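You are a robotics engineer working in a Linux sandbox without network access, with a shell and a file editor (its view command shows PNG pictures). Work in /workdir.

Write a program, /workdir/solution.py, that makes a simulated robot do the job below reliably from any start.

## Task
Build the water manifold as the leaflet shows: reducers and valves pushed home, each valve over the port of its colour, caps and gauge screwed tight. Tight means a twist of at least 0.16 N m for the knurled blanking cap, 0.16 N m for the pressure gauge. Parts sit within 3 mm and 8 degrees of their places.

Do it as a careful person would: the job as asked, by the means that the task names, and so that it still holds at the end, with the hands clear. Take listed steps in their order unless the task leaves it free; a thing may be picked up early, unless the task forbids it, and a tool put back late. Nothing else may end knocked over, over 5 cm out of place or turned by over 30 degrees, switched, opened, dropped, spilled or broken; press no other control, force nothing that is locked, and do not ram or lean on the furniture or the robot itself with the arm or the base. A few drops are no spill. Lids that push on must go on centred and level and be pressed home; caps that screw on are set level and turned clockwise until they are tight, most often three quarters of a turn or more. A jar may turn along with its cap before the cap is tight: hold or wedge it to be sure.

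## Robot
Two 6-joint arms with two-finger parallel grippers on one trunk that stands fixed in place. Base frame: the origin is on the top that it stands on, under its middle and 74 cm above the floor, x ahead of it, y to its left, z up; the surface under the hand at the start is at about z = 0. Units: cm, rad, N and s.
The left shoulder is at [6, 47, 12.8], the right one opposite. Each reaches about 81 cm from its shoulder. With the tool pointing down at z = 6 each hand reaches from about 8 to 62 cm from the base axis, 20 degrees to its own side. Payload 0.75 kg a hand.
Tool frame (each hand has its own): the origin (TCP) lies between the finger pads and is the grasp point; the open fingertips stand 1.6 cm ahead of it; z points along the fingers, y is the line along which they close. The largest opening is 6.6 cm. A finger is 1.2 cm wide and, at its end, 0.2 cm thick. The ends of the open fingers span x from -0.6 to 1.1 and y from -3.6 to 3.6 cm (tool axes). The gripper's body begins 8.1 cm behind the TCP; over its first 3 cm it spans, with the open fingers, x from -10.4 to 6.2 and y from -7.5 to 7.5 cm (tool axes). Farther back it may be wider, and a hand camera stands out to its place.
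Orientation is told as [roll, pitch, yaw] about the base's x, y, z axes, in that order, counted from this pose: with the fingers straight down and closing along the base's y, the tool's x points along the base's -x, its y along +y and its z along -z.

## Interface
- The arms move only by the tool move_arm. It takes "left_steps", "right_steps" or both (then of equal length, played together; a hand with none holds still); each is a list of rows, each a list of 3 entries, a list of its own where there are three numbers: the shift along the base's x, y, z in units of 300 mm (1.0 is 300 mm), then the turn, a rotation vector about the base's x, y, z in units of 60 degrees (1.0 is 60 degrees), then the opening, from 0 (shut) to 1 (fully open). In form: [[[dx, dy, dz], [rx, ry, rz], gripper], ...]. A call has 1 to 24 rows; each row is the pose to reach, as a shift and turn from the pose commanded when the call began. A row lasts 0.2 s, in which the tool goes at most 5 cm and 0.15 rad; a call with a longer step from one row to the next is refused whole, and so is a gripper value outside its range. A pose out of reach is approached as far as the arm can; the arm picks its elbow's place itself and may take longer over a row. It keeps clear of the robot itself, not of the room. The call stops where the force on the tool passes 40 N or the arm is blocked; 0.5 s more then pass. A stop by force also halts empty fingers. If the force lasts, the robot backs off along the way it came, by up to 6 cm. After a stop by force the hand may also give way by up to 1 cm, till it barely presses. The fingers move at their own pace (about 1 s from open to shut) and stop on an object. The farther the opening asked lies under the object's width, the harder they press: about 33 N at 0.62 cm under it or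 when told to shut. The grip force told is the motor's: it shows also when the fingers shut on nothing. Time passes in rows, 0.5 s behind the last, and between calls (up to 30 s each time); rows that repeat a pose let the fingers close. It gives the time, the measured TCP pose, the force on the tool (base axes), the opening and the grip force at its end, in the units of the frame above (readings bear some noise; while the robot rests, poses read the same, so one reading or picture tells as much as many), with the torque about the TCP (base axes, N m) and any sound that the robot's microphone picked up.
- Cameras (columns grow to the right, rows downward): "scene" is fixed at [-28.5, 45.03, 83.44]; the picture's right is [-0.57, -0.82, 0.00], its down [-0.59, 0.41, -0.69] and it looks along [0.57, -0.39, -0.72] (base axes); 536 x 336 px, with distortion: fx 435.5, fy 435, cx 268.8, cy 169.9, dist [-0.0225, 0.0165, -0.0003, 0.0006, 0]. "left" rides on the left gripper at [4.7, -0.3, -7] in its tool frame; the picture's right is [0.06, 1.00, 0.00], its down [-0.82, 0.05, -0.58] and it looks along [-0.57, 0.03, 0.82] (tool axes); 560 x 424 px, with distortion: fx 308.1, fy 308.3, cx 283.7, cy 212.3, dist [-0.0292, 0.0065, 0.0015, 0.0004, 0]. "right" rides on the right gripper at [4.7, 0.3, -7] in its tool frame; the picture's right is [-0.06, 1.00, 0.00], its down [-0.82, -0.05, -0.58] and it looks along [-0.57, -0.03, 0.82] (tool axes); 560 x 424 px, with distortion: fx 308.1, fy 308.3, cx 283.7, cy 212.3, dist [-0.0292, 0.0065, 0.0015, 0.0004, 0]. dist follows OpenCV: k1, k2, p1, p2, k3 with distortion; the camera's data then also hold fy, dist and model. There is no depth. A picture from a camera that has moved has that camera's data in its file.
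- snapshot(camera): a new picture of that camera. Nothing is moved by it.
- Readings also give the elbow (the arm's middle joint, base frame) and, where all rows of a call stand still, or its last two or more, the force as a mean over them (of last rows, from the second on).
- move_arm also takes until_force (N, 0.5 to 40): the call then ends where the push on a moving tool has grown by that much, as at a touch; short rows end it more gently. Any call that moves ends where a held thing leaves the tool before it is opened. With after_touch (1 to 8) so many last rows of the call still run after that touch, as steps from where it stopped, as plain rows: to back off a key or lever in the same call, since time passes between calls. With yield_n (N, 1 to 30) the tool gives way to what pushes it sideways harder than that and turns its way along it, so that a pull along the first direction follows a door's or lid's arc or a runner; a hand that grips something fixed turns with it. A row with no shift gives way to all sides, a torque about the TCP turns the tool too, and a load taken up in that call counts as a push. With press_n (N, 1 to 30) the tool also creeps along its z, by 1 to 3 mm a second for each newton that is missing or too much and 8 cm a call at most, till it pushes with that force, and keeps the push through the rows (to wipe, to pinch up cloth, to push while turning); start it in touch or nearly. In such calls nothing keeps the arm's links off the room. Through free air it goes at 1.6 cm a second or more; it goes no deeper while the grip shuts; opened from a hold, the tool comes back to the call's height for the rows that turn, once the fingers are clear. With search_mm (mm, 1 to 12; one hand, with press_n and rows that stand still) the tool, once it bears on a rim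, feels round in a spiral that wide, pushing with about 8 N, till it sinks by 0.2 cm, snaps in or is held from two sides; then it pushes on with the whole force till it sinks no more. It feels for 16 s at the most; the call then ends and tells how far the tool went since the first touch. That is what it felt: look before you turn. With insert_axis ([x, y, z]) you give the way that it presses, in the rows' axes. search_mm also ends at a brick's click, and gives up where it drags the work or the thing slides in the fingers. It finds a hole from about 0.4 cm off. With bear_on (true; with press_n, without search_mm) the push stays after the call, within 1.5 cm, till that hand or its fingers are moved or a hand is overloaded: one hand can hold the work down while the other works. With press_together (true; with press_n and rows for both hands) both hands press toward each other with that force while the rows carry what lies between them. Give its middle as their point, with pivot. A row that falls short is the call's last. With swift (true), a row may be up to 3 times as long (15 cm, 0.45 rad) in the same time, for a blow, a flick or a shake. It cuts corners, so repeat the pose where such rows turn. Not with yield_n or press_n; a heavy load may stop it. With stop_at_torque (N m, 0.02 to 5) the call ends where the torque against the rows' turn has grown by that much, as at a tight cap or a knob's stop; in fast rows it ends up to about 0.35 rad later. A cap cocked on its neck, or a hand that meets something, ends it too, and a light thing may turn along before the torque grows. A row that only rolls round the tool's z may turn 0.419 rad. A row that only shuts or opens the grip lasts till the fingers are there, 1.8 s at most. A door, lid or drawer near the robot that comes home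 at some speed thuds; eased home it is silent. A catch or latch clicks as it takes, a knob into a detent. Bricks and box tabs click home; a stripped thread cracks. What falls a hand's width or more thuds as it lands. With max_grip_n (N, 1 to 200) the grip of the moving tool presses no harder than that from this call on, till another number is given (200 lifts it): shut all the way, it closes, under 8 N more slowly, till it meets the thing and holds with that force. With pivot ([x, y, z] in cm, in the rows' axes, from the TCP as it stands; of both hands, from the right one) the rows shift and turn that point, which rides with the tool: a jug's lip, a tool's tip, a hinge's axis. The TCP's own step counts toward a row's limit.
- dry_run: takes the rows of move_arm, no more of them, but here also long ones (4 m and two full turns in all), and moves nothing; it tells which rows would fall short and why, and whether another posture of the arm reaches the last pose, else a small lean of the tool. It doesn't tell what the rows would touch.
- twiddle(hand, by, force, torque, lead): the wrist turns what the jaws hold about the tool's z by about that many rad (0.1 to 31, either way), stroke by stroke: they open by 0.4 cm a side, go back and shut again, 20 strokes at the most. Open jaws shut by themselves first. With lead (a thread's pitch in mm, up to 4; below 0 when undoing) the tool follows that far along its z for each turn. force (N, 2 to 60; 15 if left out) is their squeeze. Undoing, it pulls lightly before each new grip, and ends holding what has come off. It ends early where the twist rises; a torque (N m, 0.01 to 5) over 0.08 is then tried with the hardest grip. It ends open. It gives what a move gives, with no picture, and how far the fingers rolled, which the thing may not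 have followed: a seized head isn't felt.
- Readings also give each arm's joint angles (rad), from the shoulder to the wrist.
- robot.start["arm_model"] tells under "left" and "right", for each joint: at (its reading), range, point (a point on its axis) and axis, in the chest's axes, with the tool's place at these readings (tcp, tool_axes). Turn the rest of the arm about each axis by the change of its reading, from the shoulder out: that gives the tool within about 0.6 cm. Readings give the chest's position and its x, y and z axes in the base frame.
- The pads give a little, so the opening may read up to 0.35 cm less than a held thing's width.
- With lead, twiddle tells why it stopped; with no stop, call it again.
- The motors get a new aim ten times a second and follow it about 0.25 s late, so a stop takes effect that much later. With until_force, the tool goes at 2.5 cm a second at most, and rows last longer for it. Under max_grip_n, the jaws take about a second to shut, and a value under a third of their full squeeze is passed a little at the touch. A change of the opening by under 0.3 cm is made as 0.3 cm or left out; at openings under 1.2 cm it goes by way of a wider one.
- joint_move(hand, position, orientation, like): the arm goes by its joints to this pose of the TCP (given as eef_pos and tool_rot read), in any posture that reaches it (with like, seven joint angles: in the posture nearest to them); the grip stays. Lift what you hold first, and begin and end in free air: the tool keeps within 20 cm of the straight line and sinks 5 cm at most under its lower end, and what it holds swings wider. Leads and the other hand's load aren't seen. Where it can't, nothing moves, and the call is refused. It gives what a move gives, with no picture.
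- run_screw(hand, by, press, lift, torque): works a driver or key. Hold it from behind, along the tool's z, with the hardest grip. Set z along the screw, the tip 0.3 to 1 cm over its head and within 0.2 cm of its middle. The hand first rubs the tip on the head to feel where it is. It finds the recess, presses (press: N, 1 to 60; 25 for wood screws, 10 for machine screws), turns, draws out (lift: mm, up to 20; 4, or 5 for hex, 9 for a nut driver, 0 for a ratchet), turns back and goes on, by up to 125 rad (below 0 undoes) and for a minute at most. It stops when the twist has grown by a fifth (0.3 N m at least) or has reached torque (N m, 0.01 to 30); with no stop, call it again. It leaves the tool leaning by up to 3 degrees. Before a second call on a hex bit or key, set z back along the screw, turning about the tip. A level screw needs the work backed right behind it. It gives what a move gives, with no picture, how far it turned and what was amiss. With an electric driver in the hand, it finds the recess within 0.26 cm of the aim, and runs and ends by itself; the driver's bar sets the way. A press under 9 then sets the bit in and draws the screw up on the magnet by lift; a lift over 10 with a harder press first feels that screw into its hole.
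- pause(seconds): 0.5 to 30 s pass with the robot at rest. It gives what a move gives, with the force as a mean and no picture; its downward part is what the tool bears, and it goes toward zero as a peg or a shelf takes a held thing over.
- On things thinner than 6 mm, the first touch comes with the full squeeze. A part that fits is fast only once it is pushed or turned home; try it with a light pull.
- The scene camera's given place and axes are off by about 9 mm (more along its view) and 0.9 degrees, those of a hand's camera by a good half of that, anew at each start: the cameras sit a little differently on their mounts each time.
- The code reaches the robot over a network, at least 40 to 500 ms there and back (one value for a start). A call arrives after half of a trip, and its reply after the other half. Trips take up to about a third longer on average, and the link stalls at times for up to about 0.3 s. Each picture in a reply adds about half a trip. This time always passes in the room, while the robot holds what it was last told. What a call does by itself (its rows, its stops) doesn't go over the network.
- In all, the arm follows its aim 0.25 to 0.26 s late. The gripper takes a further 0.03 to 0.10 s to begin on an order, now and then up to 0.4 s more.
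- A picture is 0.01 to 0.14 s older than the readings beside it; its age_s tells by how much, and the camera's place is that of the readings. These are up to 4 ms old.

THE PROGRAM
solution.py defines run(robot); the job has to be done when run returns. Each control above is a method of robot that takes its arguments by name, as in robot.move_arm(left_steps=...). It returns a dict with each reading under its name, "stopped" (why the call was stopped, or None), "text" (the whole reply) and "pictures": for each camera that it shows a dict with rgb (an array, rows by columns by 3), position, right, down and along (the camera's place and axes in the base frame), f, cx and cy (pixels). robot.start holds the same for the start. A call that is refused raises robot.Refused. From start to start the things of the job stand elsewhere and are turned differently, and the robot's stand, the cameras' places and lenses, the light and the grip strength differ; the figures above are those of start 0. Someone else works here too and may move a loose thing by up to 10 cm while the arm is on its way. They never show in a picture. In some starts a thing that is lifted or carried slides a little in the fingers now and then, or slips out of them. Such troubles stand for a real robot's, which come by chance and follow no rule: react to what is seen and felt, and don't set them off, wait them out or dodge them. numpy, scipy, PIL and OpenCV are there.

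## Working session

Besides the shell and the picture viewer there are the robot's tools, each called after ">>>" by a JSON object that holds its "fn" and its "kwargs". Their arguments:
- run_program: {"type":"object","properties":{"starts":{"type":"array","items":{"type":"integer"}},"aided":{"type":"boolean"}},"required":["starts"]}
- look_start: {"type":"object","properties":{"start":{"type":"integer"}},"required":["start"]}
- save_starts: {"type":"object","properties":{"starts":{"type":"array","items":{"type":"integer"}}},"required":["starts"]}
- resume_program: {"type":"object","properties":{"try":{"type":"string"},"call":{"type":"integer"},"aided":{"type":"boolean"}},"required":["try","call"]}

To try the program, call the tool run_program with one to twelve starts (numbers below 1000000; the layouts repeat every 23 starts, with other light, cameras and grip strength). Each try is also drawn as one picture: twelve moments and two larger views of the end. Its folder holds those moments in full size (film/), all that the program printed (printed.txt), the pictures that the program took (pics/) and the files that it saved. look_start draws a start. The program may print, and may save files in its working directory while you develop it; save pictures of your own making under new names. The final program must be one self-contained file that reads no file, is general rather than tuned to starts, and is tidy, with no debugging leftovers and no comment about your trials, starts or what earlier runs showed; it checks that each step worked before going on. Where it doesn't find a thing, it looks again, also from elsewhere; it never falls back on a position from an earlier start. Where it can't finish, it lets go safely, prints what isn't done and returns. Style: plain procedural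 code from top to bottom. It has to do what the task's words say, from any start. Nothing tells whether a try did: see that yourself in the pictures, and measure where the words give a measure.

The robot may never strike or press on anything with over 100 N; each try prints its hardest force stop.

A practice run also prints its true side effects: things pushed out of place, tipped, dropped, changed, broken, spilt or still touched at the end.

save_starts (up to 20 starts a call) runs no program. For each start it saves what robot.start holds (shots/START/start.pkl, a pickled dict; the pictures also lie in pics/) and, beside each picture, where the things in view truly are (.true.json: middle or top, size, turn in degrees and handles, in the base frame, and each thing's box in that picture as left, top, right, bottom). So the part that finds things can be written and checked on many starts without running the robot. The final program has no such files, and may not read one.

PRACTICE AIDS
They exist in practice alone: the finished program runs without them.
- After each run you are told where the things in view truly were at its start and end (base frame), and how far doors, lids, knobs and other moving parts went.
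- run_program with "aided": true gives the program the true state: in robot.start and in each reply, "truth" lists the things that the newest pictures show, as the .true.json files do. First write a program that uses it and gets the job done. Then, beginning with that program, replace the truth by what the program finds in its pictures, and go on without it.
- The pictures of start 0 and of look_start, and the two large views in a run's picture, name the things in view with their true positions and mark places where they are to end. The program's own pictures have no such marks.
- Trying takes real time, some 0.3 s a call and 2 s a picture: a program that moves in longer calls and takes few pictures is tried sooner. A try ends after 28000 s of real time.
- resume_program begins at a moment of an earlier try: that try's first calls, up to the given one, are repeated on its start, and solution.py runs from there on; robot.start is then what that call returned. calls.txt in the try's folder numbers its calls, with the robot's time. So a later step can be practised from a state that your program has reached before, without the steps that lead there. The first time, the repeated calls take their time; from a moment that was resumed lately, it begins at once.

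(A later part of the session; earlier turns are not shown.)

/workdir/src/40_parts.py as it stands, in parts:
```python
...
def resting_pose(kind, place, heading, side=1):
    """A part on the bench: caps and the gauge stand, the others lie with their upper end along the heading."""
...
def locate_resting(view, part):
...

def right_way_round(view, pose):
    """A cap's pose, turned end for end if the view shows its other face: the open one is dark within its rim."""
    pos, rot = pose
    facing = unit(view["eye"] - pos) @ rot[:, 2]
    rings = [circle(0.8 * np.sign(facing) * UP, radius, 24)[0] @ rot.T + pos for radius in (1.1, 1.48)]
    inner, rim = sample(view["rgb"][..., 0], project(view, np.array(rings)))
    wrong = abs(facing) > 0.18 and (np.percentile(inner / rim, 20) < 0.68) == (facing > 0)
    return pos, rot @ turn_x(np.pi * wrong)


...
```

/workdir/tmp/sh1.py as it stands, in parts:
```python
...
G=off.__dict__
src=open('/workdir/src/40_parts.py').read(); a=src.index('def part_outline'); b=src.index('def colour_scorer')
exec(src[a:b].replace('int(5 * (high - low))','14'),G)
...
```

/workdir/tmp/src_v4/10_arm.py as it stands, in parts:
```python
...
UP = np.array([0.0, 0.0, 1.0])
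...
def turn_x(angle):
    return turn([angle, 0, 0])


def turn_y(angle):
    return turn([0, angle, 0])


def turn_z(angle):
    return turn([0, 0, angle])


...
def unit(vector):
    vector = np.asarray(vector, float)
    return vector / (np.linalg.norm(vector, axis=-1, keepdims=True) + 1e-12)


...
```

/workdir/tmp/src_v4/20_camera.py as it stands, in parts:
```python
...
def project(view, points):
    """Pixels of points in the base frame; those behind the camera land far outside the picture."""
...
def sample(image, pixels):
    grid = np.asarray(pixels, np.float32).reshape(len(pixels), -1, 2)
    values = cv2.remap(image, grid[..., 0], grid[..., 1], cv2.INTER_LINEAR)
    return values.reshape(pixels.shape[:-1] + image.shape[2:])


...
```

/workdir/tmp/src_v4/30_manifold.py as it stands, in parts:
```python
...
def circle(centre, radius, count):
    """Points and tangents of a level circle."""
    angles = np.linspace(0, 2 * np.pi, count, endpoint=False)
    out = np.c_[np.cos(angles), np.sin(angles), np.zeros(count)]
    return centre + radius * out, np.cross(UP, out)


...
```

```bash
cd /workdir; python3 - <<'E'
p='src/40_parts.py'; s=open(p).read()
i=s.index('def right_way_round')
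s=s[:i]+'''def end_for_end(view, pose):
    """Whether a cap shows its other face than the pose says: the open one has a dark wall within its rim."""
    pos, rot = pose
    facing = unit(view["eye"] - pos) @ rot[:, 2]
    rings = [circle(0.8 * np.sign(facing) * UP, radius, 24)[0] @ rot.T + pos for radius in (0.8, 0.95, 1.1, 1.25, 1.48)]
    *inner, rim = sample(view["rgb"][..., 0], project(view, np.array(rings)))
    return abs(facing) > 0.18 and (np.percentile(np.min(inner, 0) / rim, 20) < 0.73) == (facing > 0)


def locate_cap(view, part):
    """Locate a loose cap, which after a fall may also lie upside down or stand on its rim."""
    upright = resting_pose("cap", part["pose"][0], 0)
    pose, sureness = locate_resting(view, dict(part, pose=upright))
    if sureness < 0.55 or end_for_end(view, pose):
        fallen = [(upright[0], turn_x(np.pi))] + [(upright[0] + 0.85 * UP, turn_z(heading) @ turn_y(np.pi / 2))
                                                  for heading in np.radians(np.arange(0, 360, 24))]
        best = max((locate_resting(view, dict(part, pose=guess)) for guess in fallen), key=lambda fit: fit[1])
        if best[1] > sureness + 0.05:
            pose, sureness = best
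    return (pose[0], pose[1] @ turn_x(np.pi * end_for_end(view, pose))), sureness
'''
open(p,'w').write(s)
E
cat src/50_find.py src/70_plan.py src/75_survey.py src/90_run.py
```

```text
# ---------------------------------------------------------------- finding things

BENCH = (-8.0, 68.0, -60.0, 60.0)


def level_grid(area, cell, height):
    xs, ys = np.arange(area[0], area[1], cell), np.arange(area[2], area[3], cell)
    return np.stack(np.broadcast_arrays(xs[:, None], ys[None], float(height)), -1)


def crosses_box(points, eye, low, high):
    """Whether the line from each point to the eye passes through a box."""
    step = eye - points + 1e-9
    near, far = (low - points) / step, (high - points) / step
    return np.maximum(np.minimum(near, far).max(-1), 0) < np.minimum(np.maximum(near, far).min(-1), 1)


def top_view(job, views, grid):
    """For each colour, the share of the views that show it at each point of a level grid; NaN where none sees it."""
    names = ("blue", "green", "red", "copper", "gold", "white", "wood")
    total, weight = np.zeros(grid.shape[:2] + (len(names),), np.float32), np.zeros(grid.shape[:2], np.float32)
    centre, axes = np.r_[job["manifold"][:2], 0], turn_z(job["manifold"][2])
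    bulk = np.array([2.9, 19, 16.8] if job["mounted"] else [2.2, 19, 7.6])
    for view in views:
        pixels = project(view, grid)
        cells = in_picture(view, pixels)
        points, (columns, rows) = grid[cells], np.rint(pixels[cells]).astype(int).T
        hidden = crosses_box((points - centre) @ axes, (view["eye"] - centre) @ axes, -bulk * [1, 1, 0], bulk)
        sight = view["eye"] - points
        worth = (~hidden & (view["fingers"][rows, columns] == 0)) * sight[:, 2] ** 3 / np.sum(sight**2, 1) ** 2.5
        total[cells] += worth[:, None] * np.stack([view["masks"][name][rows, columns] for name in names], 1)
        weight[cells] += worth * np.where(view["masks"]["dark"][rows, columns], 0.3, 1)
    return {name: total[..., k] / np.where(weight > 0, weight, np.nan) for k, name in enumerate(names)}


def stencils(kind, heading, cell):
    """A resting part seen from above: the cells of its colour, of its white neck, and around it."""
    reach = int(5.0 / cell)
    x, y = np.mgrid[-reach:reach + 1, -reach:reach + 1] * cell
    along, across = x * np.cos(heading) + y * np.sin(heading), abs(y * np.cos(heading) - x * np.sin(heading))
    if kind in ("cap", "gauge"):
        out = np.hypot(x, y) - (1.6 if kind == "cap" else 2.2)
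    else:
        out = np.min([np.maximum(abs(along - (low + high) / 2) - (high - low) / 2, across - radius)
                      for low, high, radius in SHAPES[kind]], 0)
    neck = (kind == "valve") & (along > 1.6)
    return [(mask / max(mask.sum(), 1)).astype(np.float32)
            for mask in ((out < 0) & ~neck, (out < 0) & neck, (out > 0) & (out < 0.7))]


def best_matches(maps, name, cell, count):
    """The places and headings where a part's stencil fits the top view best, as (score, row, column, heading)."""
    kind = kind_of(name)
    own, white = np.nan_to_num(maps[PAINT[name]], nan=0.3), np.nan_to_num(maps["white"], nan=0.3)
    headings = np.radians(np.arange(0, 360, 7.5)) if kind in ("reducer", "valve") else [0.0]
    shapes = [stencils(kind, heading, cell) for heading in headings]
    found, reach = [], len(shapes[0][0]) // 2
    for pixels in blobs(np.nan_to_num(maps[PAINT[name]]) > 0.5, int(1.5 / cell**2)):
        (left, top), (right, bottom) = np.maximum(pixels.min(0) - reach, 0), pixels.max(0) + reach + 1
        window = np.s_[top:bottom, left:right]
        scores = np.array([cv2.filter2D(own[window], -1, body - neck - around) if kind != "valve" else
                           cv2.filter2D(own[window], -1, 0.8 * body - 0.2 * neck - 0.6 * around)
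                           + cv2.filter2D(white[window], -1, 0.45 * neck - 0.4 * around) - 0.2
                           for body, neck, around in shapes])
        for _ in range(count):
            k, i, j = np.unravel_index(scores.argmax(), scores.shape)
            found.append((scores[k, i, j], top + i, left + j, headings[k]))
            scores[:, max(i - reach // 3, 0):i + reach // 3 + 1, max(j - reach // 3, 0):j + reach // 3 + 1] = -1
    return sorted(found, reverse=True)


def spine(part, step=0.5):
    """Balls (x, y, z, radius) that together fill out a part."""
    pos, rot = part["pose"]
    kind = kind_of(part["name"])
    if kind in ("cap", "gauge"):
        low, high, radius = SHAPES[kind][0][0], SHAPES[kind][-1][1], TOP_WIDTH[kind] / 2
        half = (high - low) / 2
        balls = [[*point, 1.15 * half] for point in circle([0, 0, low + half], radius - half, 12)[0]]
    else:
        balls = [[0, 0, z, radius + 0.05] for low, high, radius in SHAPES[kind]
                 for z in np.arange(low + 0.5 * radius, high - 0.5 * radius + step / 2, step)]
    if kind == "valve":
        balls += [[2.3, y, z, 0.45] for y in (-0.35, 0.35) for z in (-1, -0.35, 0.35, 1)]
    balls = np.array(balls)
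    return np.c_[balls[:, :3] @ rot.T + pos, balls[:, 3]]


def gap_between(balls, others):
    return np.min(np.linalg.norm(balls[:, None, :3] - others[:, :3], axis=2) - balls[:, 3:] - others[:, 3])


def no_neck(job, grid, white):
    """Where the white of a top view can't be a valve's neck: on the labels, and in patches as broad as the dial."""
    on_board = (grid - on_manifold(job["manifold"], [0, 0, 0])) @ turn_z(job["manifold"][2])
    labels = (abs(on_board[..., 0] + 3.8) < 1.1) & (abs(on_board[..., 1]) < 20)
    inner, outer = (cv2.getStructuringElement(cv2.MORPH_ELLIPSE, (size, size)) for size in (17, 21))
    broad = cv2.filter2D(np.nan_to_num(white), -1, inner / inner.sum(), borderType=cv2.BORDER_CONSTANT) > 0.75
    return labels | (cv2.dilate(broad.astype(np.uint8), outer) > 0)


def find_parts(job, views, area=BENCH, cell=0.2):
    """The loose parts that the views show in an area of the bench, the best matches first.

    A match that a close look has refuted before gives way to any other in its place.
    """
    grid = level_grid(area, cell, 1.25)
    low, high = top_view(job, views, grid), top_view(job, views, grid + 1.95 * UP)
    low["white"][no_neck(job, grid, low["white"])] = 0
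    matches = [(score + 0.15 * (name in COLOURS), name, grid[i, j], heading) for name in PAINT
               for score, i, j, heading in best_matches(high if name == "gauge" else low, name, cell,
                                                        2 if name in ("reducer", "cap") else 1) if score > 0.45]

    def share(colour, points):
        values = sample(low[colour], (points[:, 1::-1] - grid[0, 0, 1::-1]) / cell)
        return np.mean(values[np.isfinite(values)]) if np.isfinite(values).any() else 0.0

    def rank(match):
        refuted = any(name == match[1] and np.linalg.norm(place - match[2]) < 2 for name, place in job["refuted"])
        return 0.3 * refuted - match[0]

    parts = []
    for score, name, place, heading in sorted(matches, key=rank):
        part = max((dict(name=name, score=score, pose=resting_pose(kind_of(name), place, heading, side))
                    for side in (1, -1)), key=lambda option: share(PAINT[name], spine(option)[-8:]))
        on_bench = share("wood", circle(place, 4.2, 36)[0]) > 0.4 and box_gap(job["scenery"], np.r_[place, 0][None]) > 0
        if on_bench and all(gap_between(spine(part), spine(other)) > -0.7 for other in parts):
            parts.append(part)
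    return parts


def box(centre, half, axes=np.eye(3), rounding=0.0):
    return np.array(centre, float), np.array(half, float), axes, rounding


def box_gap(boxes, balls):
    """The least distance from any of the balls to any of the boxes."""
    centres, halves, axes, roundings = (np.array(column) for column in zip(*boxes))
    out = abs((balls[None, :, :3] - centres[:, None]) @ axes) - halves[:, None]
    distance = np.linalg.norm(np.maximum(out, 0), axis=2) + np.minimum(out.max(2), 0)
    return np.min(distance - roundings[:, None] - balls[:, 3])


STAND = [box([0, 0, -10], [200, 200, 10.1]),
         box([0, 0, 0], [0, 0, 90], rounding=2.6), box([0, 0, 2], [0, 0, 3], rounding=4.6),
         *(box(shoulder(hand) * [1, 1, 0] - 2.5 * UP, [7, 7, 0], rounding=4.0) for hand in SIDE),
         *(box(shoulder(hand) * [1, 1, 0], [0, 0, 13], rounding=6.5) for hand in SIDE)]
UNSEEN_LEAFLET = box([60.2, 0, 9.6], [10, 36, 15], turn_y(np.radians(24)))


def find_scenery(job, views, cell=0.4):
    """Boxes round the bench, the robot's stand, the leaflet and the carton."""
    boxes = list(STAND)
    grid = level_grid((36, 72, -58, 58), cell, 0)
    maps = [top_view(job, [view], grid) for view in views]
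    covered = ~np.any([m["wood"] > 0.5 for m in maps], 0) & np.any([np.isfinite(m["wood"]) for m in maps], 0)
    white, green = (np.any([m[colour] > 0.5 for m in maps], 0) & covered for colour in ("white", "green"))
    offsets = level_grid((-10, 10.1, -24, 24.1), cell, 0)
    fronts = []
    for yaw in np.radians(np.arange(-24, 25, 2)):
        depth, across, _ = np.moveaxis(offsets @ turn_z(yaw), -1, 0)
        strip = np.sign(depth) * (abs(depth) < 2.5) * (abs(across) < 21)
        scores = cv2.filter2D(white.astype(np.float32), -1, strip / np.sum(strip > 0), borderType=cv2.BORDER_CONSTANT)
        fronts.append((scores.max(), yaw, scores.argmax()))
    score, yaw, index = max(fronts)
    face = turn_z(yaw) @ turn_y(np.radians(24))
    leaflet = box(grid.reshape(-1, 3)[index] + face @ [10, 0, 15], [10.4, 21.7, 15], face)
    boxes.append(leaflet if score > 0.3 else UNSEEN_LEAFLET)
    for pixels in blobs(cv2.dilate(green.astype(np.uint8), np.ones((3, 3))), 60):
        points = grid[pixels[:, 1], pixels[:, 0]]
        low, high = points.min(0), points.max(0) + [5, 0, 11]
        if np.ptp(points, axis=0).max() > 9:
            boxes.append(box((low + high) / 2, (high - low) / 2))
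    return boxes


# ---------------------------------------------------------------- choosing grasps and places

HOVER = 9.0


def grip_points(part, to_move):
    """Ways to pinch a resting part: (cost, point, closing direction, width, depths, most side lean, only to drag).

    A grip that is only to move the part needn't suit the hand-over or the screwing.
    """
    kind, (pos, rot) = kind_of(part["name"]), part["pose"]
    along = rot[:, 2]
    if kind not in LYING and abs(along[2]) > 0.9:
        height, width, depths = (1.1, 3.2, (0.65, 0.35)) if kind == "cap" else (2.2, 5.0, (0.8,))
        return [(0, np.r_[pos[:2], height], turn_z(yaw)[:, 1], width, depths, 0, False)
                for yaw in np.radians(np.arange(0, 360, 15))]
    across = unit(np.cross(along, UP))
    if kind not in LYING:
        spots, extra = [], [(0, pos, across, TOP_WIDTH[kind], (0.85, 0.65), 0, False)]
    elif kind == "reducer":
        spots = [(0, pos - 1.5 * along, across, 2.2, (0.75, 0.45), 20, False),
                 (1, pos - 2.6 * along, across, 2.2, (0.75, 0.45), 20, False)]
        extra = [(2, pos - 0.6 * along, across, 2.2, (0.45,), 20, False),
                 (3, pos + 1.3 * along, across, 1.5, (0.6, 0.35), 20, False),
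                 (30, pos - 1.5 * along, across, 2.2, (-0.4,), 0, True)]
        extra += [(32, pos - 1.5 * along, turn_z(skew) @ across, 4.4, (0.6,), 0, True) for skew in (0.8, -0.8)]
    else:
        middle = pos + 0.65 * rot[:, 0]
        spots = [(0, middle - 0.3 * along, across, 4.1, (0.85, 0.65), 10, False)]
        extra = [(3, pos, along, 5.6, (0.9, 0.5), 0, False), (30, middle, across, 4.1, (-0.3,), 0, True)]
    spots += extra if to_move else []
    return [(cost + flip, point, sign * closing, *rest)
            for cost, point, closing, *rest in spots for sign, flip in ((1, 0), (-1, 4))]


def likeness(pose, other):
    """From 1 for the same pose down to 0 for one that is far off."""
    return np.exp(-np.sum(((pose[0] - other[0]) / 3) ** 2) - np.sum((turn_vector(pose[1] @ other[1].T) / 0.4) ** 2))


def best_grasp(job, hand, part, to_move, world):
    """The best grasp of a resting part that the arm reaches and that touches nothing else, or None.

    Grasps like those that have just gone wrong count as worse.
    """
    lying, axis = kind_of(part["name"]) in LYING, part["pose"][1][:, 2]
    if np.linalg.norm(part["pose"][0] - shoulder(hand)) > 76:
        return None
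    world = world[0], world[1][np.r_[np.linalg.norm(world[1][:-1, :3] - part["pose"][0], axis=1) < 24, True]]
    attitudes = [(cost + (pitch / 14) ** 2 + (lean / 10) ** 2, pitch, lean, *grip, drag)
                 for cost, *grip, most, drag in grip_points(part, to_move)
                 for pitch in (0, 14, -14, 28, -28, 42, -42, 45, -45, 49, -49)[:11 if to_move else 7 if lying else 1]
                 for lean in range(-most, most + 1, 10)]
    best, now = None, joints(job, hand)
    for cost, pitch, lean, point, closing, width, depths, drag in sorted(attitudes, key=lambda option: option[0]):
        if best and cost > best["cost"]:
            break
        rot = frame(-UP, np.cross(closing, -UP)) @ turn_x(np.radians(lean)) @ turn_y(np.radians(pitch))
        if lying and not to_move and rot[:, 2] @ axis < -0.1:
            continue  # the hand would lean over the end that the other hand is to take
        if tumbled(part) and rot[:, 2] @ axis > -0.2 - 0.96 * axis[2]:
            continue  # the hand couldn't lean far enough the other way to turn the part over
        for depth, (spare, aside) in itertools.product(depths, ((1.6, 0), (1.0, 0), (1.4, 0.4), (1.4, -0.4))):
            opening = min(width + spare, FULL_OPENING)
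            pose = point + rot @ [-0.3 * (axis[2] < 0.9), aside, depth - 1.6], rot
            way = [joints_for(hand, *backed(pose, back)) for back in (HOVER, 0, 1.2, 3, 6)]
            if any(q is None for q in way):
                break
            gap = np.inf if (opening - width) / 2 - abs(aside) > 0.29 else 0.0
            for q in way:
                gap = min(gap, clearance(world, arm_balls(hand, q, opening))) if gap > 0.1 else gap
            total = (cost + 2 * (1.6 - spare) + 3 * abs(aside) + 3 * (depths[0] - depth) + 25 * max(0.6 - gap, 0) ** 2
                     + 0.1 * np.linalg.norm(way[0] - now) + 3 * max(0.7 - way[0][2], 0)
                     + 25 * max(1 - room_to_foot(hand, *pose), 0)
                     + sum(7 * likeness(pose, missed) for missed in job[hand]["missed"]))
            if gap > 0.1 and (best is None or total < best["cost"]):
                best = dict(cost=total, pose=pose, opening=opening, width=width, drag=drag,
                            in_hand=chain(reverse((pose[0] - aside * rot[:, 1], rot)), part["pose"]))
    return best


def within_reach(hand, pose, pivot):
    """A tool pose, leant about a point toward the shoulder as little as is needed for the arm to reach it."""
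    hinge = np.cross(unit((pivot - shoulder(hand)) * [1, 1, 0]), UP)
    leant = [chain((pivot, turn(lean * hinge)), (pose[0] - pivot, pose[1])) for lean in np.radians(np.arange(0, 31, 3))]
    return next((option for option in leant if joints_for(hand, option[0] + 0.7 * UP, option[1]) is not None), pose)


def reaches(job, hand, name, station):
    """Whether an arm can set a part onto a station with its tool upright."""
    pos = seated_part(job, name, station)["pose"][0] + (7.5 if kind_of(name) in LYING else 5.5) * UP
    return joints_for(hand, pos, TOOL_DOWN) is not None


def pickers(job, name, station):
    """The hands that may pick a part for a station: what lies has to go through a hand-over."""
    return [OTHER[hand] if kind_of(name) in LYING else hand for hand in SIDE if reaches(job, hand, name, station)]


def free_place(job, hand, part, in_hand, opening, takers, world):
    """Where a hand can put a part down so that one of the takers, if any, can pick it for use: its pose, or None."""
    ground = world[0][1:], world[1]
    spots = []
    for spot in level_grid((4, 54, -34, 34.1), 2.0, part["pose"][0][2]).reshape(-1, 3):
        far = max(np.linalg.norm(spot - shoulder(hand)),
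                  min(np.linalg.norm(spot - shoulder(taker)) for taker in takers or [hand]))
        if far < 72 and room_to_foot(hand, spot, TOOL_DOWN) > 2:
            room = min(clearance(ground, np.array([[*spot, 0]])), clearance(ground, np.array([[*spot[:2], 13, 4]])) + 1)
            spots.append((max(far - 56, 0) + 0.03 * far + 0.15 * max(14 - spot[0], 0) - min(room, 8), spot))
    for _, spot in sorted(spots, key=lambda option: option[0])[:60]:
        options = []
        for yaw in np.radians(np.arange(0, 360, 30)):
            placed = dict(part, pose=(spot, turn_z(yaw) @ part["pose"][1]))
            way = [joints_for(hand, *backed(chain(placed["pose"], reverse(in_hand)), back)) for back in (0, 3, HOVER)]
            if any(q is None for q in way) or clearance(ground, spine(placed)) < 1.5:
                continue
            if min(clearance(ground, arm_balls(hand, q, opening)) for q in way) > 0.8:
                if not takers:
                    return placed["pose"]
                grasps = [best_grasp(job, taker, placed, False, world) for taker in takers]
                options += [(grasp["cost"], placed["pose"]) for grasp in grasps if grasp and grasp["cost"] < 9]
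                if options and kind_of(part["name"]) not in LYING:
                    break
        if options:
            return min(options, key=lambda option: option[0])[1]
    return None


def taker_pose(name, part_pose, side=1):
    """The pose of a hand that holds a reducer or valve by its upper end, with its camera on the part's +x side."""
    return chain(part_pose, (np.array([-0.15 * side, 0, GRIP_HEIGHT[kind_of(name)]]), np.diag([side, -side, -1.0])))


def plan_hand_over(job, giver):
    """Where the giver is to hold its part out, and on which side of it the taker's camera is to be."""
    taker, held, world = OTHER[giver], job[giver]["holds"], surroundings(job)
    plans = []
    for x, z, azimuth, tilt in itertools.product((30, 25, 35), (24, 28), (-25, -45, 0), (45, 35, 55)):
        toward = turn_z(np.radians(azimuth) * SIDE[giver]) @ [0, -SIDE[giver], 0]
        axis = toward * np.sin(np.radians(tilt)) + UP * np.cos(np.radians(tilt))
        own = frame(held["pose"][1][:, 2], np.array([0, 0, 1.0]))
        rot = frame(axis, toward) @ own.T
        pose = np.array([x, 0, z]) - rot @ held["pose"][0], rot
        giving = [joints_for(giver, *backed(pose, back)) for back in (0, 7)]
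        for side in (1,) if held["name"] in COLOURS else (1, -1):
            grip = taker_pose(held["name"], chain(pose, held["pose"]), side)
            taking = [joints_for(taker, *backed(grip, back)) for back in (0, 8)]
            if any(q is None for q in giving + taking):
                continue
            gives, takes = present_balls(job, giver, giving[0]), arm_balls(taker, taking[0], 4.6)
            room = min(clearance(world, gives), clearance(world, takes), 4.0)
            apart = gap_between(arm_balls(giver, giving[0], job["reply"][giver + "_grip_width"]), takes)
            slack = min(np.min(np.r_[q - JOINT_LOW, JOINT_HIGH - q]) for q in giving + taking)
            if room > 1.5 and apart > -0.5:
                plans.append((room + 6 * min(slack, 0.35) - abs(tilt - 45) / 30 - abs(x - 30) / 20 - z / 40, pose, side))
    if not plans:
        raise RuntimeError("no place for the hand-over")
    return max(plans, key=lambda plan: plan[0])[1:]


# ---------------------------------------------------------------- looking over the bench

# The left hand's lookouts as x, y, z (cm), yaw and lean (degrees); the right hand's are their mirror images.
LOOKOUTS = ((30, 44, 26, -8, 20), (40, 28, 25, -60, 10), (27, 9, 25, -10, 14), (20, 16, 21, -71, 0),
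            (25, 18, 30, -116, 16), (22, 9, 28, 160, 20), (19, 26, 28, -175, 15))
LOOKOUT_SHIFTS = ((0, 0, 0), (-3, 4, 4), (4, 6, 2))


def lookouts(hand, shift):
    side = SIDE[hand]
    poses = [(np.add((x, y, z), shift) * [1.0, side, 1],
              turn_z(np.radians(side * yaw)) @ turn_y(np.radians(lean)) @ TOOL_DOWN) for x, y, z, yaw, lean in LOOKOUTS]
    return [within_reach(hand, pose, pose[0]) for pose in poses]


def manifold_lookouts(job, hand, count=6):
    """Poses from which a hand's camera sees the manifold, in postures as unlike as can be."""
    draws, world, options = np.random.default_rng(0), surroundings(job), []
    for _ in range(600):
        target = on_manifold(job["manifold"], [-1, draws.uniform(-12, 12), 4])
        rot = turn([*draws.uniform(-0.5, 0.5, 2), 0]) @ turn_z(draws.uniform(-np.pi, np.pi)) @ TOOL_DOWN
        pos = target - rot @ (draws.uniform(20, 28) * unit([-0.35, 0, 0.94]) + job[hand]["seat"][:3])
        q = joints_for(hand, pos, rot)
        if q is not None and q[4] > 0.5 and clearance(world, arm_balls(hand, q, FULL_OPENING)) > 4:
            options.append(q)
    chosen = options[:1]
    while 0 < len(chosen) < count:
        chosen.append(max(options, key=lambda q: min(np.linalg.norm((q - c) * [2, 2, 2, 2, 2, 0.6]) for c in chosen)))
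    return [forward(hand, q) for q in sorted(chosen, key=lambda q: q[5])]


def tour(job, hand, poses, camera):
    """Views from those of the poses that an empty hand can take safely."""
    views = []
    set_opening(job, hand, FULL_OPENING)
    for pose in poses:
        q = joints_for(hand, *pose)
        if q is not None and clearance(surroundings(job), present_balls(job, hand, q)) > 1.5:
            travel(job, hand, pose)
            views.append(camera(job, hand))
    park(job, hand)
    return views


def take_stock(job, views):
    job["scenery"], job["parts"] = find_scenery(job, views), []
    for part in find_parts(job, views):
        known = sum(other["name"] == part["name"] for other in job["parts"] + job["mounted"])
        if known < (len(COLOURS) if part["name"] in ALIKE else 1) or part["score"] > 0.62:
            job["parts"].append(part)


def first_survey(job):
    """Find the manifold, calibrate the arms on it, and find everything else."""
    views = []
    for hand in SIDE:
        park(job, hand)
    for shift in LOOKOUT_SHIFTS:
        views += [view for hand in SIDE for view in tour(job, hand, lookouts(hand, shift), take_picture)]
        if calibrate(job, views) > 0.6:
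            break
    else:
        raise RuntimeError("the manifold isn't found")
    take_stock(job, views)
    close = [view for hand in SIDE for view in tour(job, hand, manifold_lookouts(job, hand), take_picture)]
    calibrate(job, views + close)
    take_stock(job, views)


def look_round(job):
    """Look over the whole bench again, from other places than the last time."""
    job["rounds"] += 1
    shift = LOOKOUT_SHIFTS[job["rounds"] % len(LOOKOUT_SHIFTS)]
    for hand in SIDE:
        park(job, hand)
    take_stock(job, [view for hand in SIDE for view in tour(job, hand, lookouts(hand, shift), look)])


def search(job, name):
    for _ in LOOKOUT_SHIFTS:
        look_round(job)
        if any(part["name"] == name for part in job["parts"]):
            return
    raise RuntimeError(f"no loose {label(name)} is to be seen")


def update_parts(job, view, centre, reach=14):
    """Bring the list of loose parts up to date with what a close view shows round a place."""
    def plain(part):
        pixels = project(view, spine(part)[:, :3])
        return np.mean(in_picture(view, pixels, 8) & (sample(view["fingers"], pixels) == 0)) > 0.9

    def gone(part):
        paint = cv2.dilate(view["masks"][PAINT[part["name"]]].astype(np.uint8), np.ones((9, 9)))
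        bare = view["masks"]["wood"] & (paint == 0) & (view["fingers"] == 0)
        return sample(bare.astype(np.uint8), project(view, spine(part)[:, :3])).mean() > 0.6

    def replaced(old):
        return any(gap_between(spine(old), spine(new)) < -0.7 or old["name"] == new["name"] not in ALIKE for new in found)

    area = (centre[0] - reach, centre[0] + reach, centre[1] - reach, centre[1] + reach)
    found = [part for part in find_parts(job, [view], area) if part["score"] > 0.65 and plain(part)]
    job["parts"] = found + [part for part in job["parts"] if not gone(part) and not replaced(part)]


# ---------------------------------------------------------------- the job


def new_job(robot):
    unseen_bench = box([24.5, 0, 0], [12.5, 33, 8])
    job = dict(robot=robot, reply=robot.start, heard="", manifold=None, parts=[], mounted=[], done=[], refuted=[], rounds=0,
               scenery=STAND + [UNSEEN_LEAFLET, unseen_bench])
    for hand in SIDE:
        job[hand] = dict(offset=np.zeros(6), mount=np.zeros(6), gain=np.ones(3), holds=None, opening=FULL_OPENING, missed=[])
    return job


def mount(job, name, station):
    """Do one step of the leaflet, or what is left of it."""
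    part = top_part(job, station)
    if part is None or part["name"] != name:
        part = set_on(job, fetch(job, name, station), station)
    if kind_of(name) in LYING:
        push_home(job, part["hand"], part)
    else:
        screw_tight(job, part["hand"], part)
    job["done"].append((name, station))


def back_off(job):
    """After a mishap: take the hands off the work, and forget a part that is no longer held."""
    for hand in SIDE:
        relax(job, hand)
        if not gripping(job, hand):
            job[hand]["holds"] = None
        if not job[hand]["holds"] and job[hand]["opening"] == 0:
            set_opening(job, hand, job["reply"][hand + "_grip_width"] + 1.6)
        if clearance(surroundings(job), present_balls(job, hand, joints(job, hand))) < 2:
            slide(job, hand, -5 * tool_pose(job, hand)[1][:, 2], 1.5)


def persist(job, step, *arguments):
    """Carry out a step, and take it up again after each mishap, a few times over."""
    for attempt in range(6):
        try:
            if attempt:
                back_off(job)
                if not any(job[hand]["holds"] for hand in SIDE) and job["manifold"] is not None:
                    look_round(job)
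            return step(job, *arguments)
        except (RuntimeError, job["robot"].Refused) as mishap:
            print("mishap:", mishap)
    raise RuntimeError("too many mishaps in one step")


def let_go(job):
    """Put down what is still held, and take both hands away."""
    for hand in SIDE:
        if job[hand]["holds"]:
            put_down(job, hand, [])
    for hand in SIDE:
        park(job, hand)


def run(robot):
    job = new_job(robot)
    try:
        persist(job, first_survey)
        persist(job, clear_the_way)
        for name, station in STEPS:
            persist(job, mount, name, station)
    except RuntimeError as trouble:
        print("giving up:", trouble)
    try:
        back_off(job)
        persist(job, let_go)
    except (RuntimeError, robot.Refused) as trouble:
        print("the hands aren't clear:", trouble)
    undone = [f"{label(name)} ({station})" for name, station in STEPS if (name, station) not in job["done"]]
    print("not done: " + ", ".join(undone) if undone else "the manifold is built")
```

```bash
cd /workdir; cat src/85_mount.py src/60_clear.py; cat tmp/x.py tmp/e.py mk.sh
```

```text
# ---------------------------------------------------------------- mounting

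STROKE = 5.5
WIGGLE = 0.1 * np.array([0, 1, 2, 1, 0, -1, -2, -1, 0, 1, 1, 0, 0])
SNUG, CAP_TIGHT, GAUGE_TIGHT = 0.12, 0.24, 0.4  # N m as read, so with the wrist's friction on top of the 0.16 that is asked
BEARING, WEDGE = 8.0, 15.0  # N down on a cap or gauge while it is turned, and sideways while a cap is tightened


def upright(job, hand, foot, wound=False):
    """The tool pose that has the held part upright with its lower end at a point.

    A valve's lever points to the labels; a wound wrist has a whole stroke before it.
    """
    name, (pos, rot) = job[hand]["holds"]["name"], job[hand]["holds"]["pose"]
    kind = kind_of(name)
    own = frame(rot[:, 2] if kind in LYING else -UP, rot[:, 0] if kind == "valve" else np.array([1.0, 0, 0]))
    tool = turn_z(job["manifold"][2] + np.pi) @ own.T
    if wound:
        tool = wound_back(hand, foot + 2 * UP, STROKE / 2)
    return foot - tool @ (pos + BOTTOM[kind] * rot[:, 2]), tool


def wound_back(hand, pos, angle):
    """The axes of an upright tool at a place, with the last joint turned back from its middle by an angle."""
    q = inverse(hand, pos, TOOL_DOWN)
    return forward(hand, np.r_[q[:5], SIDE[hand] * angle])[1]


def top_part(job, station):
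    return next((part for part in job["mounted"][::-1] if part["station"] == station), None)


def known_mouth(job, station):
    """The middle of the port, stud, reducer or valve that takes the next part at a station."""
    below = top_part(job, station)
    if below:
        return below["pose"][0] + SHAPES[kind_of(below["name"])][-1][1] * below["pose"][1][:, 2]
    return on_manifold(job["manifold"], [0, STATIONS[station], STUD_TOP if station == "stud" else RING_TOP])


def locate_mounted(view, part, kind=None):
    kind = "plugged" if part["name"] == "reducer" else kind
    return locate(view, part["name"], part["pose"], np.eye(3), [0.25, 0.25, 0.08], [0.5, 0.5, 4], kind)


def seen_mouth(job, view, station):
    """The mouth of a station as a view shows it, or None."""
    below = top_part(job, station)
    if below:
        (pos, rot), sureness = locate_mounted(view, below)
        return pos + SHAPES[kind_of(below["name"])][-1][1] * rot[:, 2] if sureness > SURE else None

    def outline(values, view):
        points, tangents, visible = manifold_outline(values, view)
        return points + values[3] * UP, tangents, visible & (np.linalg.norm((points - mouth)[:, :2], axis=1) < 13)

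    mouth, start = known_mouth(job, station), np.r_[job["manifold"], 0]
    fits = [fit_outline([view], outline, start, np.array([0.3, 0.3, 0.005, 0.15]), (4, 3, 2, 2), start + [x, y, 0, 0])
            for x in (0, 0.25, -0.25) for y in (0, 0.25, -0.25)]
    values, share, met = max(fits, key=lambda fit: fit[2])
    return on_manifold(values, [0, STATIONS[station], mouth[2] + values[3]]) if share > 0.55 and met > 30 else None


def sight_mouth(job, hand, station):
    """Look past the held part at the mouth of a station; returns where that is."""
    name, mouth = job[hand]["holds"]["name"], known_mouth(job, station)
    for aside in (3, -3, 4):
        foot = mouth + [-1, aside * SIDE[hand], 7 if name == "gauge" else 5]
        travel(job, hand, within_reach(hand, upright(job, hand, foot), mouth))
        seen = seen_mouth(job, look_at_held(job, hand), station)
        if seen is not None:
            return seen
    raise RuntimeError(f"the place for the {label(name)} isn't seen")


def enter(job, hand, station):
    """Lower the held part into or over the mouth of a station, trying round about if need be; returns that mouth.

    A part that sits askew in the fingers, or won't go, is put down to be picked anew.
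    """
    held = job[hand]["holds"]
    for aside in 0.25 * np.array([[0, 0, 0], [0, 0, 0], [1, 0, 0], [0, 1, 0], [0, -1, 0], [-1, 0, 0]]):
        mouth = sight_mouth(job, hand, station)
        if held["pose"][1][2, 2] > -np.cos(np.radians(13)):
            break
        touch, rot = upright(job, hand, mouth + aside, kind_of(held["name"]) not in LYING)
        travel(job, hand, (touch + 2.2 * UP, rot))
        settle(job, hand, touch + 0.5 * UP, rot, 0.11, 8)
        for _ in range(4):
            nudge(job, hand, easy_goal(hand, joints(job, hand), touch - 0.6 * UP, rot, 0.11))
            sunk = touch - tool_pose(job, hand)[0]
            if sunk[2] > 0.36 and np.linalg.norm(sunk[:2]) < 0.6:
                return mouth
        relax(job, hand)
        slide(job, hand, 3 * UP)
    put_down(job, hand, [])
    raise RuntimeError(f"the {label(held['name'])} doesn't go onto its place")


def set_on(job, hand, station):
    """Set the held part onto its place, where it stays in the fingers."""
    part = dict(seated_part(job, job[hand]["holds"]["name"], station), hand=hand)
    job["heard"] = ""
    part["pose"][0][:2] = enter(job, hand, station)[:2]
    part["wound"] = SIDE[hand] * joints(job, hand)[5]
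    job["mounted"].append(part)
    job[hand]["holds"] = None
    return part


def view_from_above(job, hand, part, aside=0):
    top = part["pose"][0] + SHAPES[kind_of(part["name"])][-1][1] * UP
    set_opening(job, hand, FULL_OPENING)
    travel(job, hand, within_reach(hand, (top + [-1.5, aside * SIDE[hand], 6], TOOL_DOWN), top))
    return look(job, hand)


def check_in_place(job, hand, part):
    """Make sure by a look that a part stands at its station."""
    for aside in (0, 2.5, -2.5):
        pose, sureness = locate_mounted(view_from_above(job, hand, part, aside), part)
        if sureness > SURE:
            part["pose"][0][:2] = pose[0][:2]
            return
    job["mounted"].pop()
    raise RuntimeError(f"the {label(part['name'])} isn't on its place")


def take_hold(job, hand, part, wound):
    """Grip a part on its place anew. The wrist turns back by an angle above it, where the fingers can't catch a lever."""
    kind = kind_of(part["name"])
    width, pos = TOP_WIDTH[kind], part["pose"][0] + GRIP_HEIGHT[kind] * UP
    above, rot = pos + 3.5 * UP, wound_back(hand, pos, wound)
    relax(job, hand)
    set_opening(job, hand, width + 1.6)
    at = tool_pose(job, hand)[0]
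    if np.linalg.norm(at - pos) < 5:
        slide(job, hand, (above[2] - at[2]) * UP)
        roll(job, hand, SIDE[hand] * joints(job, hand)[5] - wound, 0.4)
    else:
        travel(job, hand, (above, rot))
    settle(job, hand, above, rot, 0.35)
    settle(job, hand, pos, rot)
    if not grip(job, hand, width):
        withdraw(job, hand, width + 1.6, 4)
        check_in_place(job, hand, part)
        raise RuntimeError(f"the {hand} hand missed the {label(part['name'])} on its place")


def upright_joints(job, hand):
    pos, rot = tool_pose(job, hand)
    return inverse(hand, pos, frame(-UP, rot[:, 0]))


def snapped(job):
    """Whether the part was heard to snap home, and not to pop out again since."""
    return job["heard"].rfind("snap") > job["heard"].rfind("pop")


def wiggle(job, hand, q, force):
    """Push or pull on the gripped part while turning it to and fro, so that it can't jam; False if stopped."""
    ramp = [pushing(job, hand, q, share * force) for share in (0.4, 0.7)]
    return strain(job, hand, ramp + [pushing(job, hand, q, force, angle) for angle in WIGGLE] + ramp[:1])


def work_in(job, hand, part):
    """Push the gripped reducer or valve down, harder each time, till it snaps."""
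    pos, rot = forward(hand, upright_joints(job, hand))
    lowest = part["pose"][0][2] + GRIP_HEIGHT[kind_of(part["name"])] - 0.6
    for force in (13, 16, 19, 22):
        q = inverse(hand, np.r_[pos[:2], max(tool_pose(job, hand)[0][2] - 0.5, lowest)], rot)
        if not wiggle(job, hand, q, -force * UP) or snapped(job):
            return
    for force in (22, 25, 28):
        rows = [row(job, hand, spin=angle * roll_axis(job, hand)) for angle in WIGGLE]
        if send(job, hand, rows, press_n=force)["stopped"] or snapped(job):
            return


def holds_fast(job, hand):
    """Try the gripped part with a light pull."""
    relax(job, hand)
    height = tool_pose(job, hand)[0][2]
    return wiggle(job, hand, upright_joints(job, hand), 8 * UP) and tool_pose(job, hand)[0][2] < height + 0.35


def push_home(job, hand, part):
    """Push a reducer or valve in. One that isn't heard to snap has to stand a pull, and is pushed once more."""
    fast = False
    for _ in range(4):
        if not gripping(job, hand):
            take_hold(job, hand, part, part["wound"])
        work_in(job, hand, part)
        if fast or snapped(job):
            withdraw(job, hand, TOP_WIDTH[kind_of(part["name"])] + 2.1, 4)
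            return check_in_place(job, hand, part)
        fast = holds_fast(job, hand)
    raise RuntimeError(f"the {label(part['name'])} doesn't go home")


def steady_twist(job, hand):
    """The mean of several readings of the twist, which is noisy."""
    readings = []
    for _ in range(5):
        send(job, hand, [row(job, hand)])
        readings.append(twist(job, hand))
    return np.mean(readings)


def turn_till_snug(job, hand):
    """Turn the gripped cap or gauge on as far as the wrist goes; tells whether it has come up against its seat.

    The hand bears down meanwhile, as a valve that turns along with its cap would otherwise ride up on its reducer.
    """
    def bear_down(*angles):
        strain(job, hand, [pushing(job, hand, np.r_[q[:5], joints(job, hand)[5]], -BEARING * UP, angle) for angle in angles])

    q = upright_joints(job, hand)
    bear_down(0)
    for _ in range(5):
        room = STROKE / 2 + SIDE[hand] * joints(job, hand)[5]
        if room < 0.2:
            break
        if roll(job, hand, min(room, 2.75), 0.115, stop_at_torque=0.06)["stopped"]:
            bear_down(0, 0.05, 0.1)
        if twist(job, hand) > 0.8 * SNUG and steady_twist(job, hand) > SNUG:
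            return True
    return False


def tighten_gauge(job, hand, gauge):
    """Turn a snug gauge on in small steps; tells whether it has got tight."""
    take_hold(job, hand, gauge, 0.4)
    for _ in range(22):
        roll(job, hand, 0.035, 0.035)
        if twist(job, hand) > 0.9 * GAUGE_TIGHT and steady_twist(job, hand) > GAUGE_TIGHT:
            withdraw(job, hand, FULL_OPENING, 4)
            check_in_place(job, hand, gauge)
            return True
    return False


def lever_yaw(view, name, pos):
    """Which way the lever of a capped valve points in a view from above, and how plainly it shows there."""
    corners = [[LEVER[j, 0], 1.06 * LEVER[k, 1], LEVER[1, 2]] for j, k in ((0, 0), (0, 1), (1, 1), (1, 0))]
    rim, tangents = joined([segment(corners[k - 1], corners[k], 8) for k in (0, 2, 3)])
    face, paint = (rim + np.mean(corners, 0)) / 2, view["masks"][PAINT[name]].astype(np.float32)
    yaws, ratings = np.radians(np.arange(360)), []
    for yaw in yaws:
        pixels, ahead, inside = (project(view, points @ turn_z(yaw).T + pos)
                                 for points in (rim, rim + 0.01 * tangents, face))
        off, strength = find_edges(view, pixels, unit(ahead - pixels)[:, ::-1] * [1, -1], 3)
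        ratings.append(sample(paint, inside).mean() * np.mean(np.minimum(strength, 1) / (1 + (off / 3) ** 2)))
    return yaws[np.argmax(ratings)], max(ratings)


def lever_error(job, hand, cap):
    """By what angle the lever of the valve under a cap has to be turned clockwise to point to the labels."""
    pos, spread = cap["pose"][0], np.full(3, 0.3)
    set_opening(job, hand, FULL_OPENING)
    for wound in (-1.3, 0.0, 1.3):
        rot = wound_back(hand, pos, wound) @ turn_y(np.radians(15))
        travel(job, hand, within_reach(hand, (pos + 16 * UP - rot @ job[hand]["seat"][:3], rot), pos))
        view = look(job, hand)
        edges = edge_scorer(view, "cap", (pos, np.eye(3)), 1.5)
        guess = best_guess(lambda tries: edges(tries, 0 * tries), spread, 600)
        shift, share, _ = fit_outline([view], lambda values, view: part_outline("cap", pos + values, np.eye(3), view),
                                      np.zeros(3), spread, (3, 2, 2), guess)
        yaw, plainness = lever_yaw(view, cap["station"], pos + shift - (SEATED["cap"] - SEATED["valve"]) * UP)
        if share > SURE and plainness > 0.3:
            return (yaw - job["manifold"][2]) % (2 * np.pi) - np.pi
    raise RuntimeError(f"the capped {label(cap['station'])} isn't seen")


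def wring(job, hand, q, stages):
    """Take a hand that grips a cap at these joint angles through stages of (push down, push aside, turn)."""
    across = unit(np.cross(UP, forward(hand, q)[0] - shoulder(hand)))
    rows = np.concatenate([np.linspace(a, b, int(np.max(abs(np.subtract(b, a)) / [6, 4, 0.07])) + 2)[1:]
                           for a, b in zip(stages, stages[1:])])
    strain(job, hand, [pushing(job, hand, q, aside * across - down * UP, angle) for down, aside, angle in rows])


def wedge_and_twist(job, hand, cap, aside):
    """Turn a snug cap on while a push from the side wedges its valve on the reducer; returns the twist as read."""
    take_hold(job, hand, cap, 0.6)
    q = upright_joints(job, hand)
    wring(job, hand, q, [(0, 0, 0), (BEARING, 0, 0), (BEARING, 0, 0.2), (BEARING, aside, 0.2), (BEARING, aside, 0.7)])
    readings = [twist(job, hand)]
    while len(readings) < 3 and not roll(job, hand, 0.12, 0.06)["stopped"]:
        readings.append(twist(job, hand))
    wring(job, hand, q, [(BEARING, aside, 0.94), (BEARING, 0, 0.94)])
    withdraw(job, hand, TOP_WIDTH["cap"] + 1.6, 4)
    return np.mean(readings)


def turn_valve(job, hand, cap, angle):
    """Turn a valve clockwise by its tight cap."""
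    take_hold(job, hand, cap, angle / 2)
    beyond = (BEARING, 0, angle + 0.03 * np.sign(angle))
    wring(job, hand, upright_joints(job, hand), [(0, 0, 0), (BEARING, 0, 0), beyond, beyond, (BEARING, 0, angle)])
    withdraw(job, hand, TOP_WIDTH["cap"] + 1.6, 4)


def tighten_cap(job, hand, cap):
    """Tighten a snug cap, and turn the valve's lever back to the labels; tells whether both have worked.

    The valve is wedged one way and then the other, so that the moment of that push drops out of the twist.
    It still turns along: a lever that is dragged shows that the cap is on its seat,
    and one that follows it back that the cap holds.
    """
    if np.mean([wedge_and_twist(job, hand, cap, aside) for aside in (WEDGE, -WEDGE)]) < CAP_TIGHT:
        return False
    error = lever_error(job, hand, cap)
    if -10 < np.degrees(error) < 25:
        return False
    for _ in range(4):
        turn_valve(job, hand, cap, error)
        before, error = error, lever_error(job, hand, cap)
        if abs(error) < np.radians(4):
            return True
        if abs(error) > 0.6 * abs(before) + np.radians(3):
            break
    return False


def screw_tight(job, hand, part):
    """Run a cap or gauge down its thread, stroke by stroke, and tighten it."""
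    name = part["name"]
    tighten = tighten_cap if name == "cap" else tighten_gauge
    for stroke in range(10):
        if stroke or not gripping(job, hand):
            take_hold(job, hand, part, STROKE / 2)
        if (turn_till_snug(job, hand) or stroke > 5) and tighten(job, hand, part):
            return
    raise RuntimeError(f"the {name} doesn't get tight")


# ---------------------------------------------------------------- keeping clear

SEATED = dict(gauge=6.6, reducer=8.7, valve=13.2, cap=15.6)  # height of each part's middle when it is home
STEPS = [("gauge", "stud")] + [(name or colour, colour) for name in ("reducer", None, "cap") for colour in COLOURS]


@functools.lru_cache(maxsize=None)
def hand_balls(opening):
    """Balls that cover a gripper, in its tool frame; they are the more generous the farther from the fingertips."""
    balls = []
    for back in (0.15, 0.45, 0.85, 1.4, 2.1, 3.0, 4.2, 5.7, 7.5):
        radius = min(0.125 + 0.25 * back, 1.5)
        xs = np.linspace(-0.3 - 0.17 * back + 0.7 * radius, 0.85 + 0.24 * back - 0.7 * radius, 4 if back < 1 else 2)
        balls += [[x, side * (opening / 2 + radius), 1.6 - back, radius + 0.05 * back] for side in (1, -1) for x in xs]
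    balls += [[x, y, -9.2, 2.0] for x in (-1.5, 1.5) for y in np.linspace(-6, 6, 6)]
    balls += [[4.7, 0, -8, 2.0], [-4.5, 0, -11, 2.6], [-8.3, 1, -10.5, 3.0], [-8.3, -1, -10.5, 3.0]]
    return np.array(balls + [[0, 0, z, 4.0] for z in (-12.5, -15, -17.5, -20)])


def arm_balls(hand, q, opening, held=None, whole=False):
    elbow, wrist, pos, rot, _ = links(hand, q)
    local = hand_balls(round(opening, 1))
    if held:
        local = np.r_[local, spine(held)]
    arm = np.r_[np.linspace(wrist, elbow, 8), np.linspace(elbow, shoulder(hand), 8 * whole)]
    return np.r_[np.c_[local[:, :3] @ rot.T + pos, local[:, 3]], np.c_[arm, np.full(len(arm), 3.6)]]


def present_balls(job, hand, q, whole=False):
    held = job[hand]["holds"]
    return arm_balls(hand, q, job["reply"][hand + "_grip_width"] if held else job[hand]["opening"], held, whole)


def seated_part(job, name, station):
    """A part where it is to end; a valve's lever points to the labels."""
    pos = on_manifold(job["manifold"], [0, STATIONS[station], SEATED[kind_of(name)]])
    return dict(name=name, station=station, pose=(pos, turn_z(job["manifold"][2] + np.pi)))


def surroundings(job, without=None, more=()):
    """The boxes and balls on the bench, leaving out one loose part or counting in parts yet to be mounted."""
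    boxes = list(job["scenery"])
    if job["manifold"] is not None:
        for y, half in ((0, [5, 20, 1.2]), (0, [1.9, 18.8, 4.8]), (0, [2.7, 12, 3]),
                        (3.5, [1.7, 12.2, 7.4]), (-14, [0.8, 0.8, 6.3])):
            boxes.append(box(on_manifold(job["manifold"], [0, y, 0]), half, turn_z(job["manifold"][2])))
    parts = [part for part in job["parts"] + job["mounted"] + list(more) if part is not without]
    return boxes, np.concatenate([spine(part) for part in parts] + [[[0, 0, -99, 0]]])


def with_arm(world, balls):
    return world[0], np.r_[world[1], balls]


def clearance(world, balls):
    return min(box_gap(world[0], balls), gap_between(balls, world[1]))


def travel(job, hand, pose):
    """Move the tool to a pose along a way that keeps clear of all that is known."""
    start, goal = joints(job, hand), joints_for(hand, *pose)
    if goal is None:
        raise RuntimeError(f"the {hand} arm doesn't reach {np.round(pose[0])}")
    other = OTHER[hand]
    world = with_arm(surroundings(job), present_balls(job, other, joints(job, other), whole=True))
    ends = [(forward(hand, q)[0], clearance(world, present_balls(job, hand, q)) - 0.4) for q in (start, goal)]

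    def clear(q):
        pos = forward(hand, q)[0]
        margin = min([2.2] + [gap + 0.12 * np.linalg.norm(pos - end) for end, gap in ends])
        return clearance(world, present_balls(job, hand, q)) > margin

    lift, draws = -SHOULDER, np.random.default_rng(0)
    ways = [[]] + [way for up in (0.12, 0.24, 0.4) for way in (
        [(start + goal) / 2 + up * lift], [start + up * lift], [goal + up * lift], [start + up * lift, goal + up * lift])]
    for scatter in np.linspace(0.3, 1.5, 150):
        ways.append([end + 0.25 * lift + scatter * draws.normal(0, [0.2, 0.15, 0.2, 0.2, 0.2, 0.1])
                     for end in (start, goal)])
    for way in ways:
        stops = [start] + [np.clip(q, JOINT_LOW, JOINT_HIGH) for q in way] + [goal]
        if all(clear(q) for a, b in zip(stops, stops[1:]) for q in steps_between(hand, a, b, 2.0)):
            return follow(job, hand, stops[1:])
    raise RuntimeError(f"the {hand} arm has no clear way to {np.round(pose[0])}")


def park(job, hand):
    home = np.array([22.0, 38.0 * SIDE[hand], 27.0])
    if np.linalg.norm(tool_pose(job, hand)[0] - home) > 4:
        travel(job, hand, (home, TOOL_DOWN))
def tr(job,h,name,tag=''):
    s=job['robot'].snapshot(camera=h); p=tool_pose(job,h)[0]
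    T=sorted([t for t in s.get('truth',[]) if name in t['name']],key=lambda t:np.linalg.norm(np.array(t['centre'])-p))
    log(tag,state(h),'truth',[(t['centre'],t['yaw'],t['tilt']) for t in T[:1]]); return T[0] if T else None
def cv(job,h,col,tag=''):
    s=job['robot'].snapshot(camera=h); p=tool_pose(job,h)[0]
    c,v=[min([t for t in s.get('truth',[]) if n in t['name']],key=lambda t:np.linalg.norm(np.array(t['centre'])-p),default=None) for n in('blanking',col+' valve')]
    log(tag,state(h),*(['cap',c['centre'],'valve',v['centre'],v['yaw'],'tilt',v['tilt'],'rel',(c['yaw']-v['yaw']+180)%360-180] if c and v else []))
def truth_of(name,near):
    return min([t for t in TRUTH[0] if name in t['name']],key=lambda t:np.linalg.norm(np.array(t['centre'])-near),default=None)
_le=lever_error
def lever_error(job,h,cap):
    r=_le(job,h,cap); c,v=truth_of('blanking',cap['pose'][0]),truth_of(cap['station']+' valve',cap['pose'][0])
    if c and v: log('LEVER',cap['station'],h,'seen %.0f true %.0f'%(np.degrees(r),(v['yaw']+270)%360-180),'z',v['centre'][2],c['centre'][2],'tilt',v['tilt'],'rel',(c['yaw']-v['yaw']+180)%360-180)
    return r
_tc=tighten_cap
def tighten_cap(job,h,part):
    job['robot'].snapshot(camera=h); c,v=truth_of('blanking',part['pose'][0]),truth_of(part['station']+' valve',part['pose'][0])
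    if c and v: log('LEVER',part['station'],h,'snug true %.0f'%((v['yaw']+270)%360-180),'z',v['centre'][2],c['centre'][2],'tilt',v['tilt'],'rel',(c['yaw']-v['yaw']+180)%360-180)
    return _tc(job,h,part)
_strain=strain
def strain(job,h,aims):
    r=_strain(job,h,aims); fn=[f.function for f in _insp.stack()[1:4]]
    if 'work_in' in fn or 'push_home' in fn:
        part=job['mounted'][-1]; job['robot'].snapshot(camera=h); t=truth_of(label(part['name']),part['pose'][0])
        log('PUSH','work' if 'work_in' in fn else 'tips',part['name'],part['station'],h,r,state(h),'|',t and (t['centre'][2],t['tilt'],t['yaw']))
    return r
#!/bin/bash
# ./mk.sh [extra files]: build solution.py from src plus extras
cd /workdir; cat src/*.py "$@" > solution.py; python -m py_compile solution.py && wc -l solution.py
```

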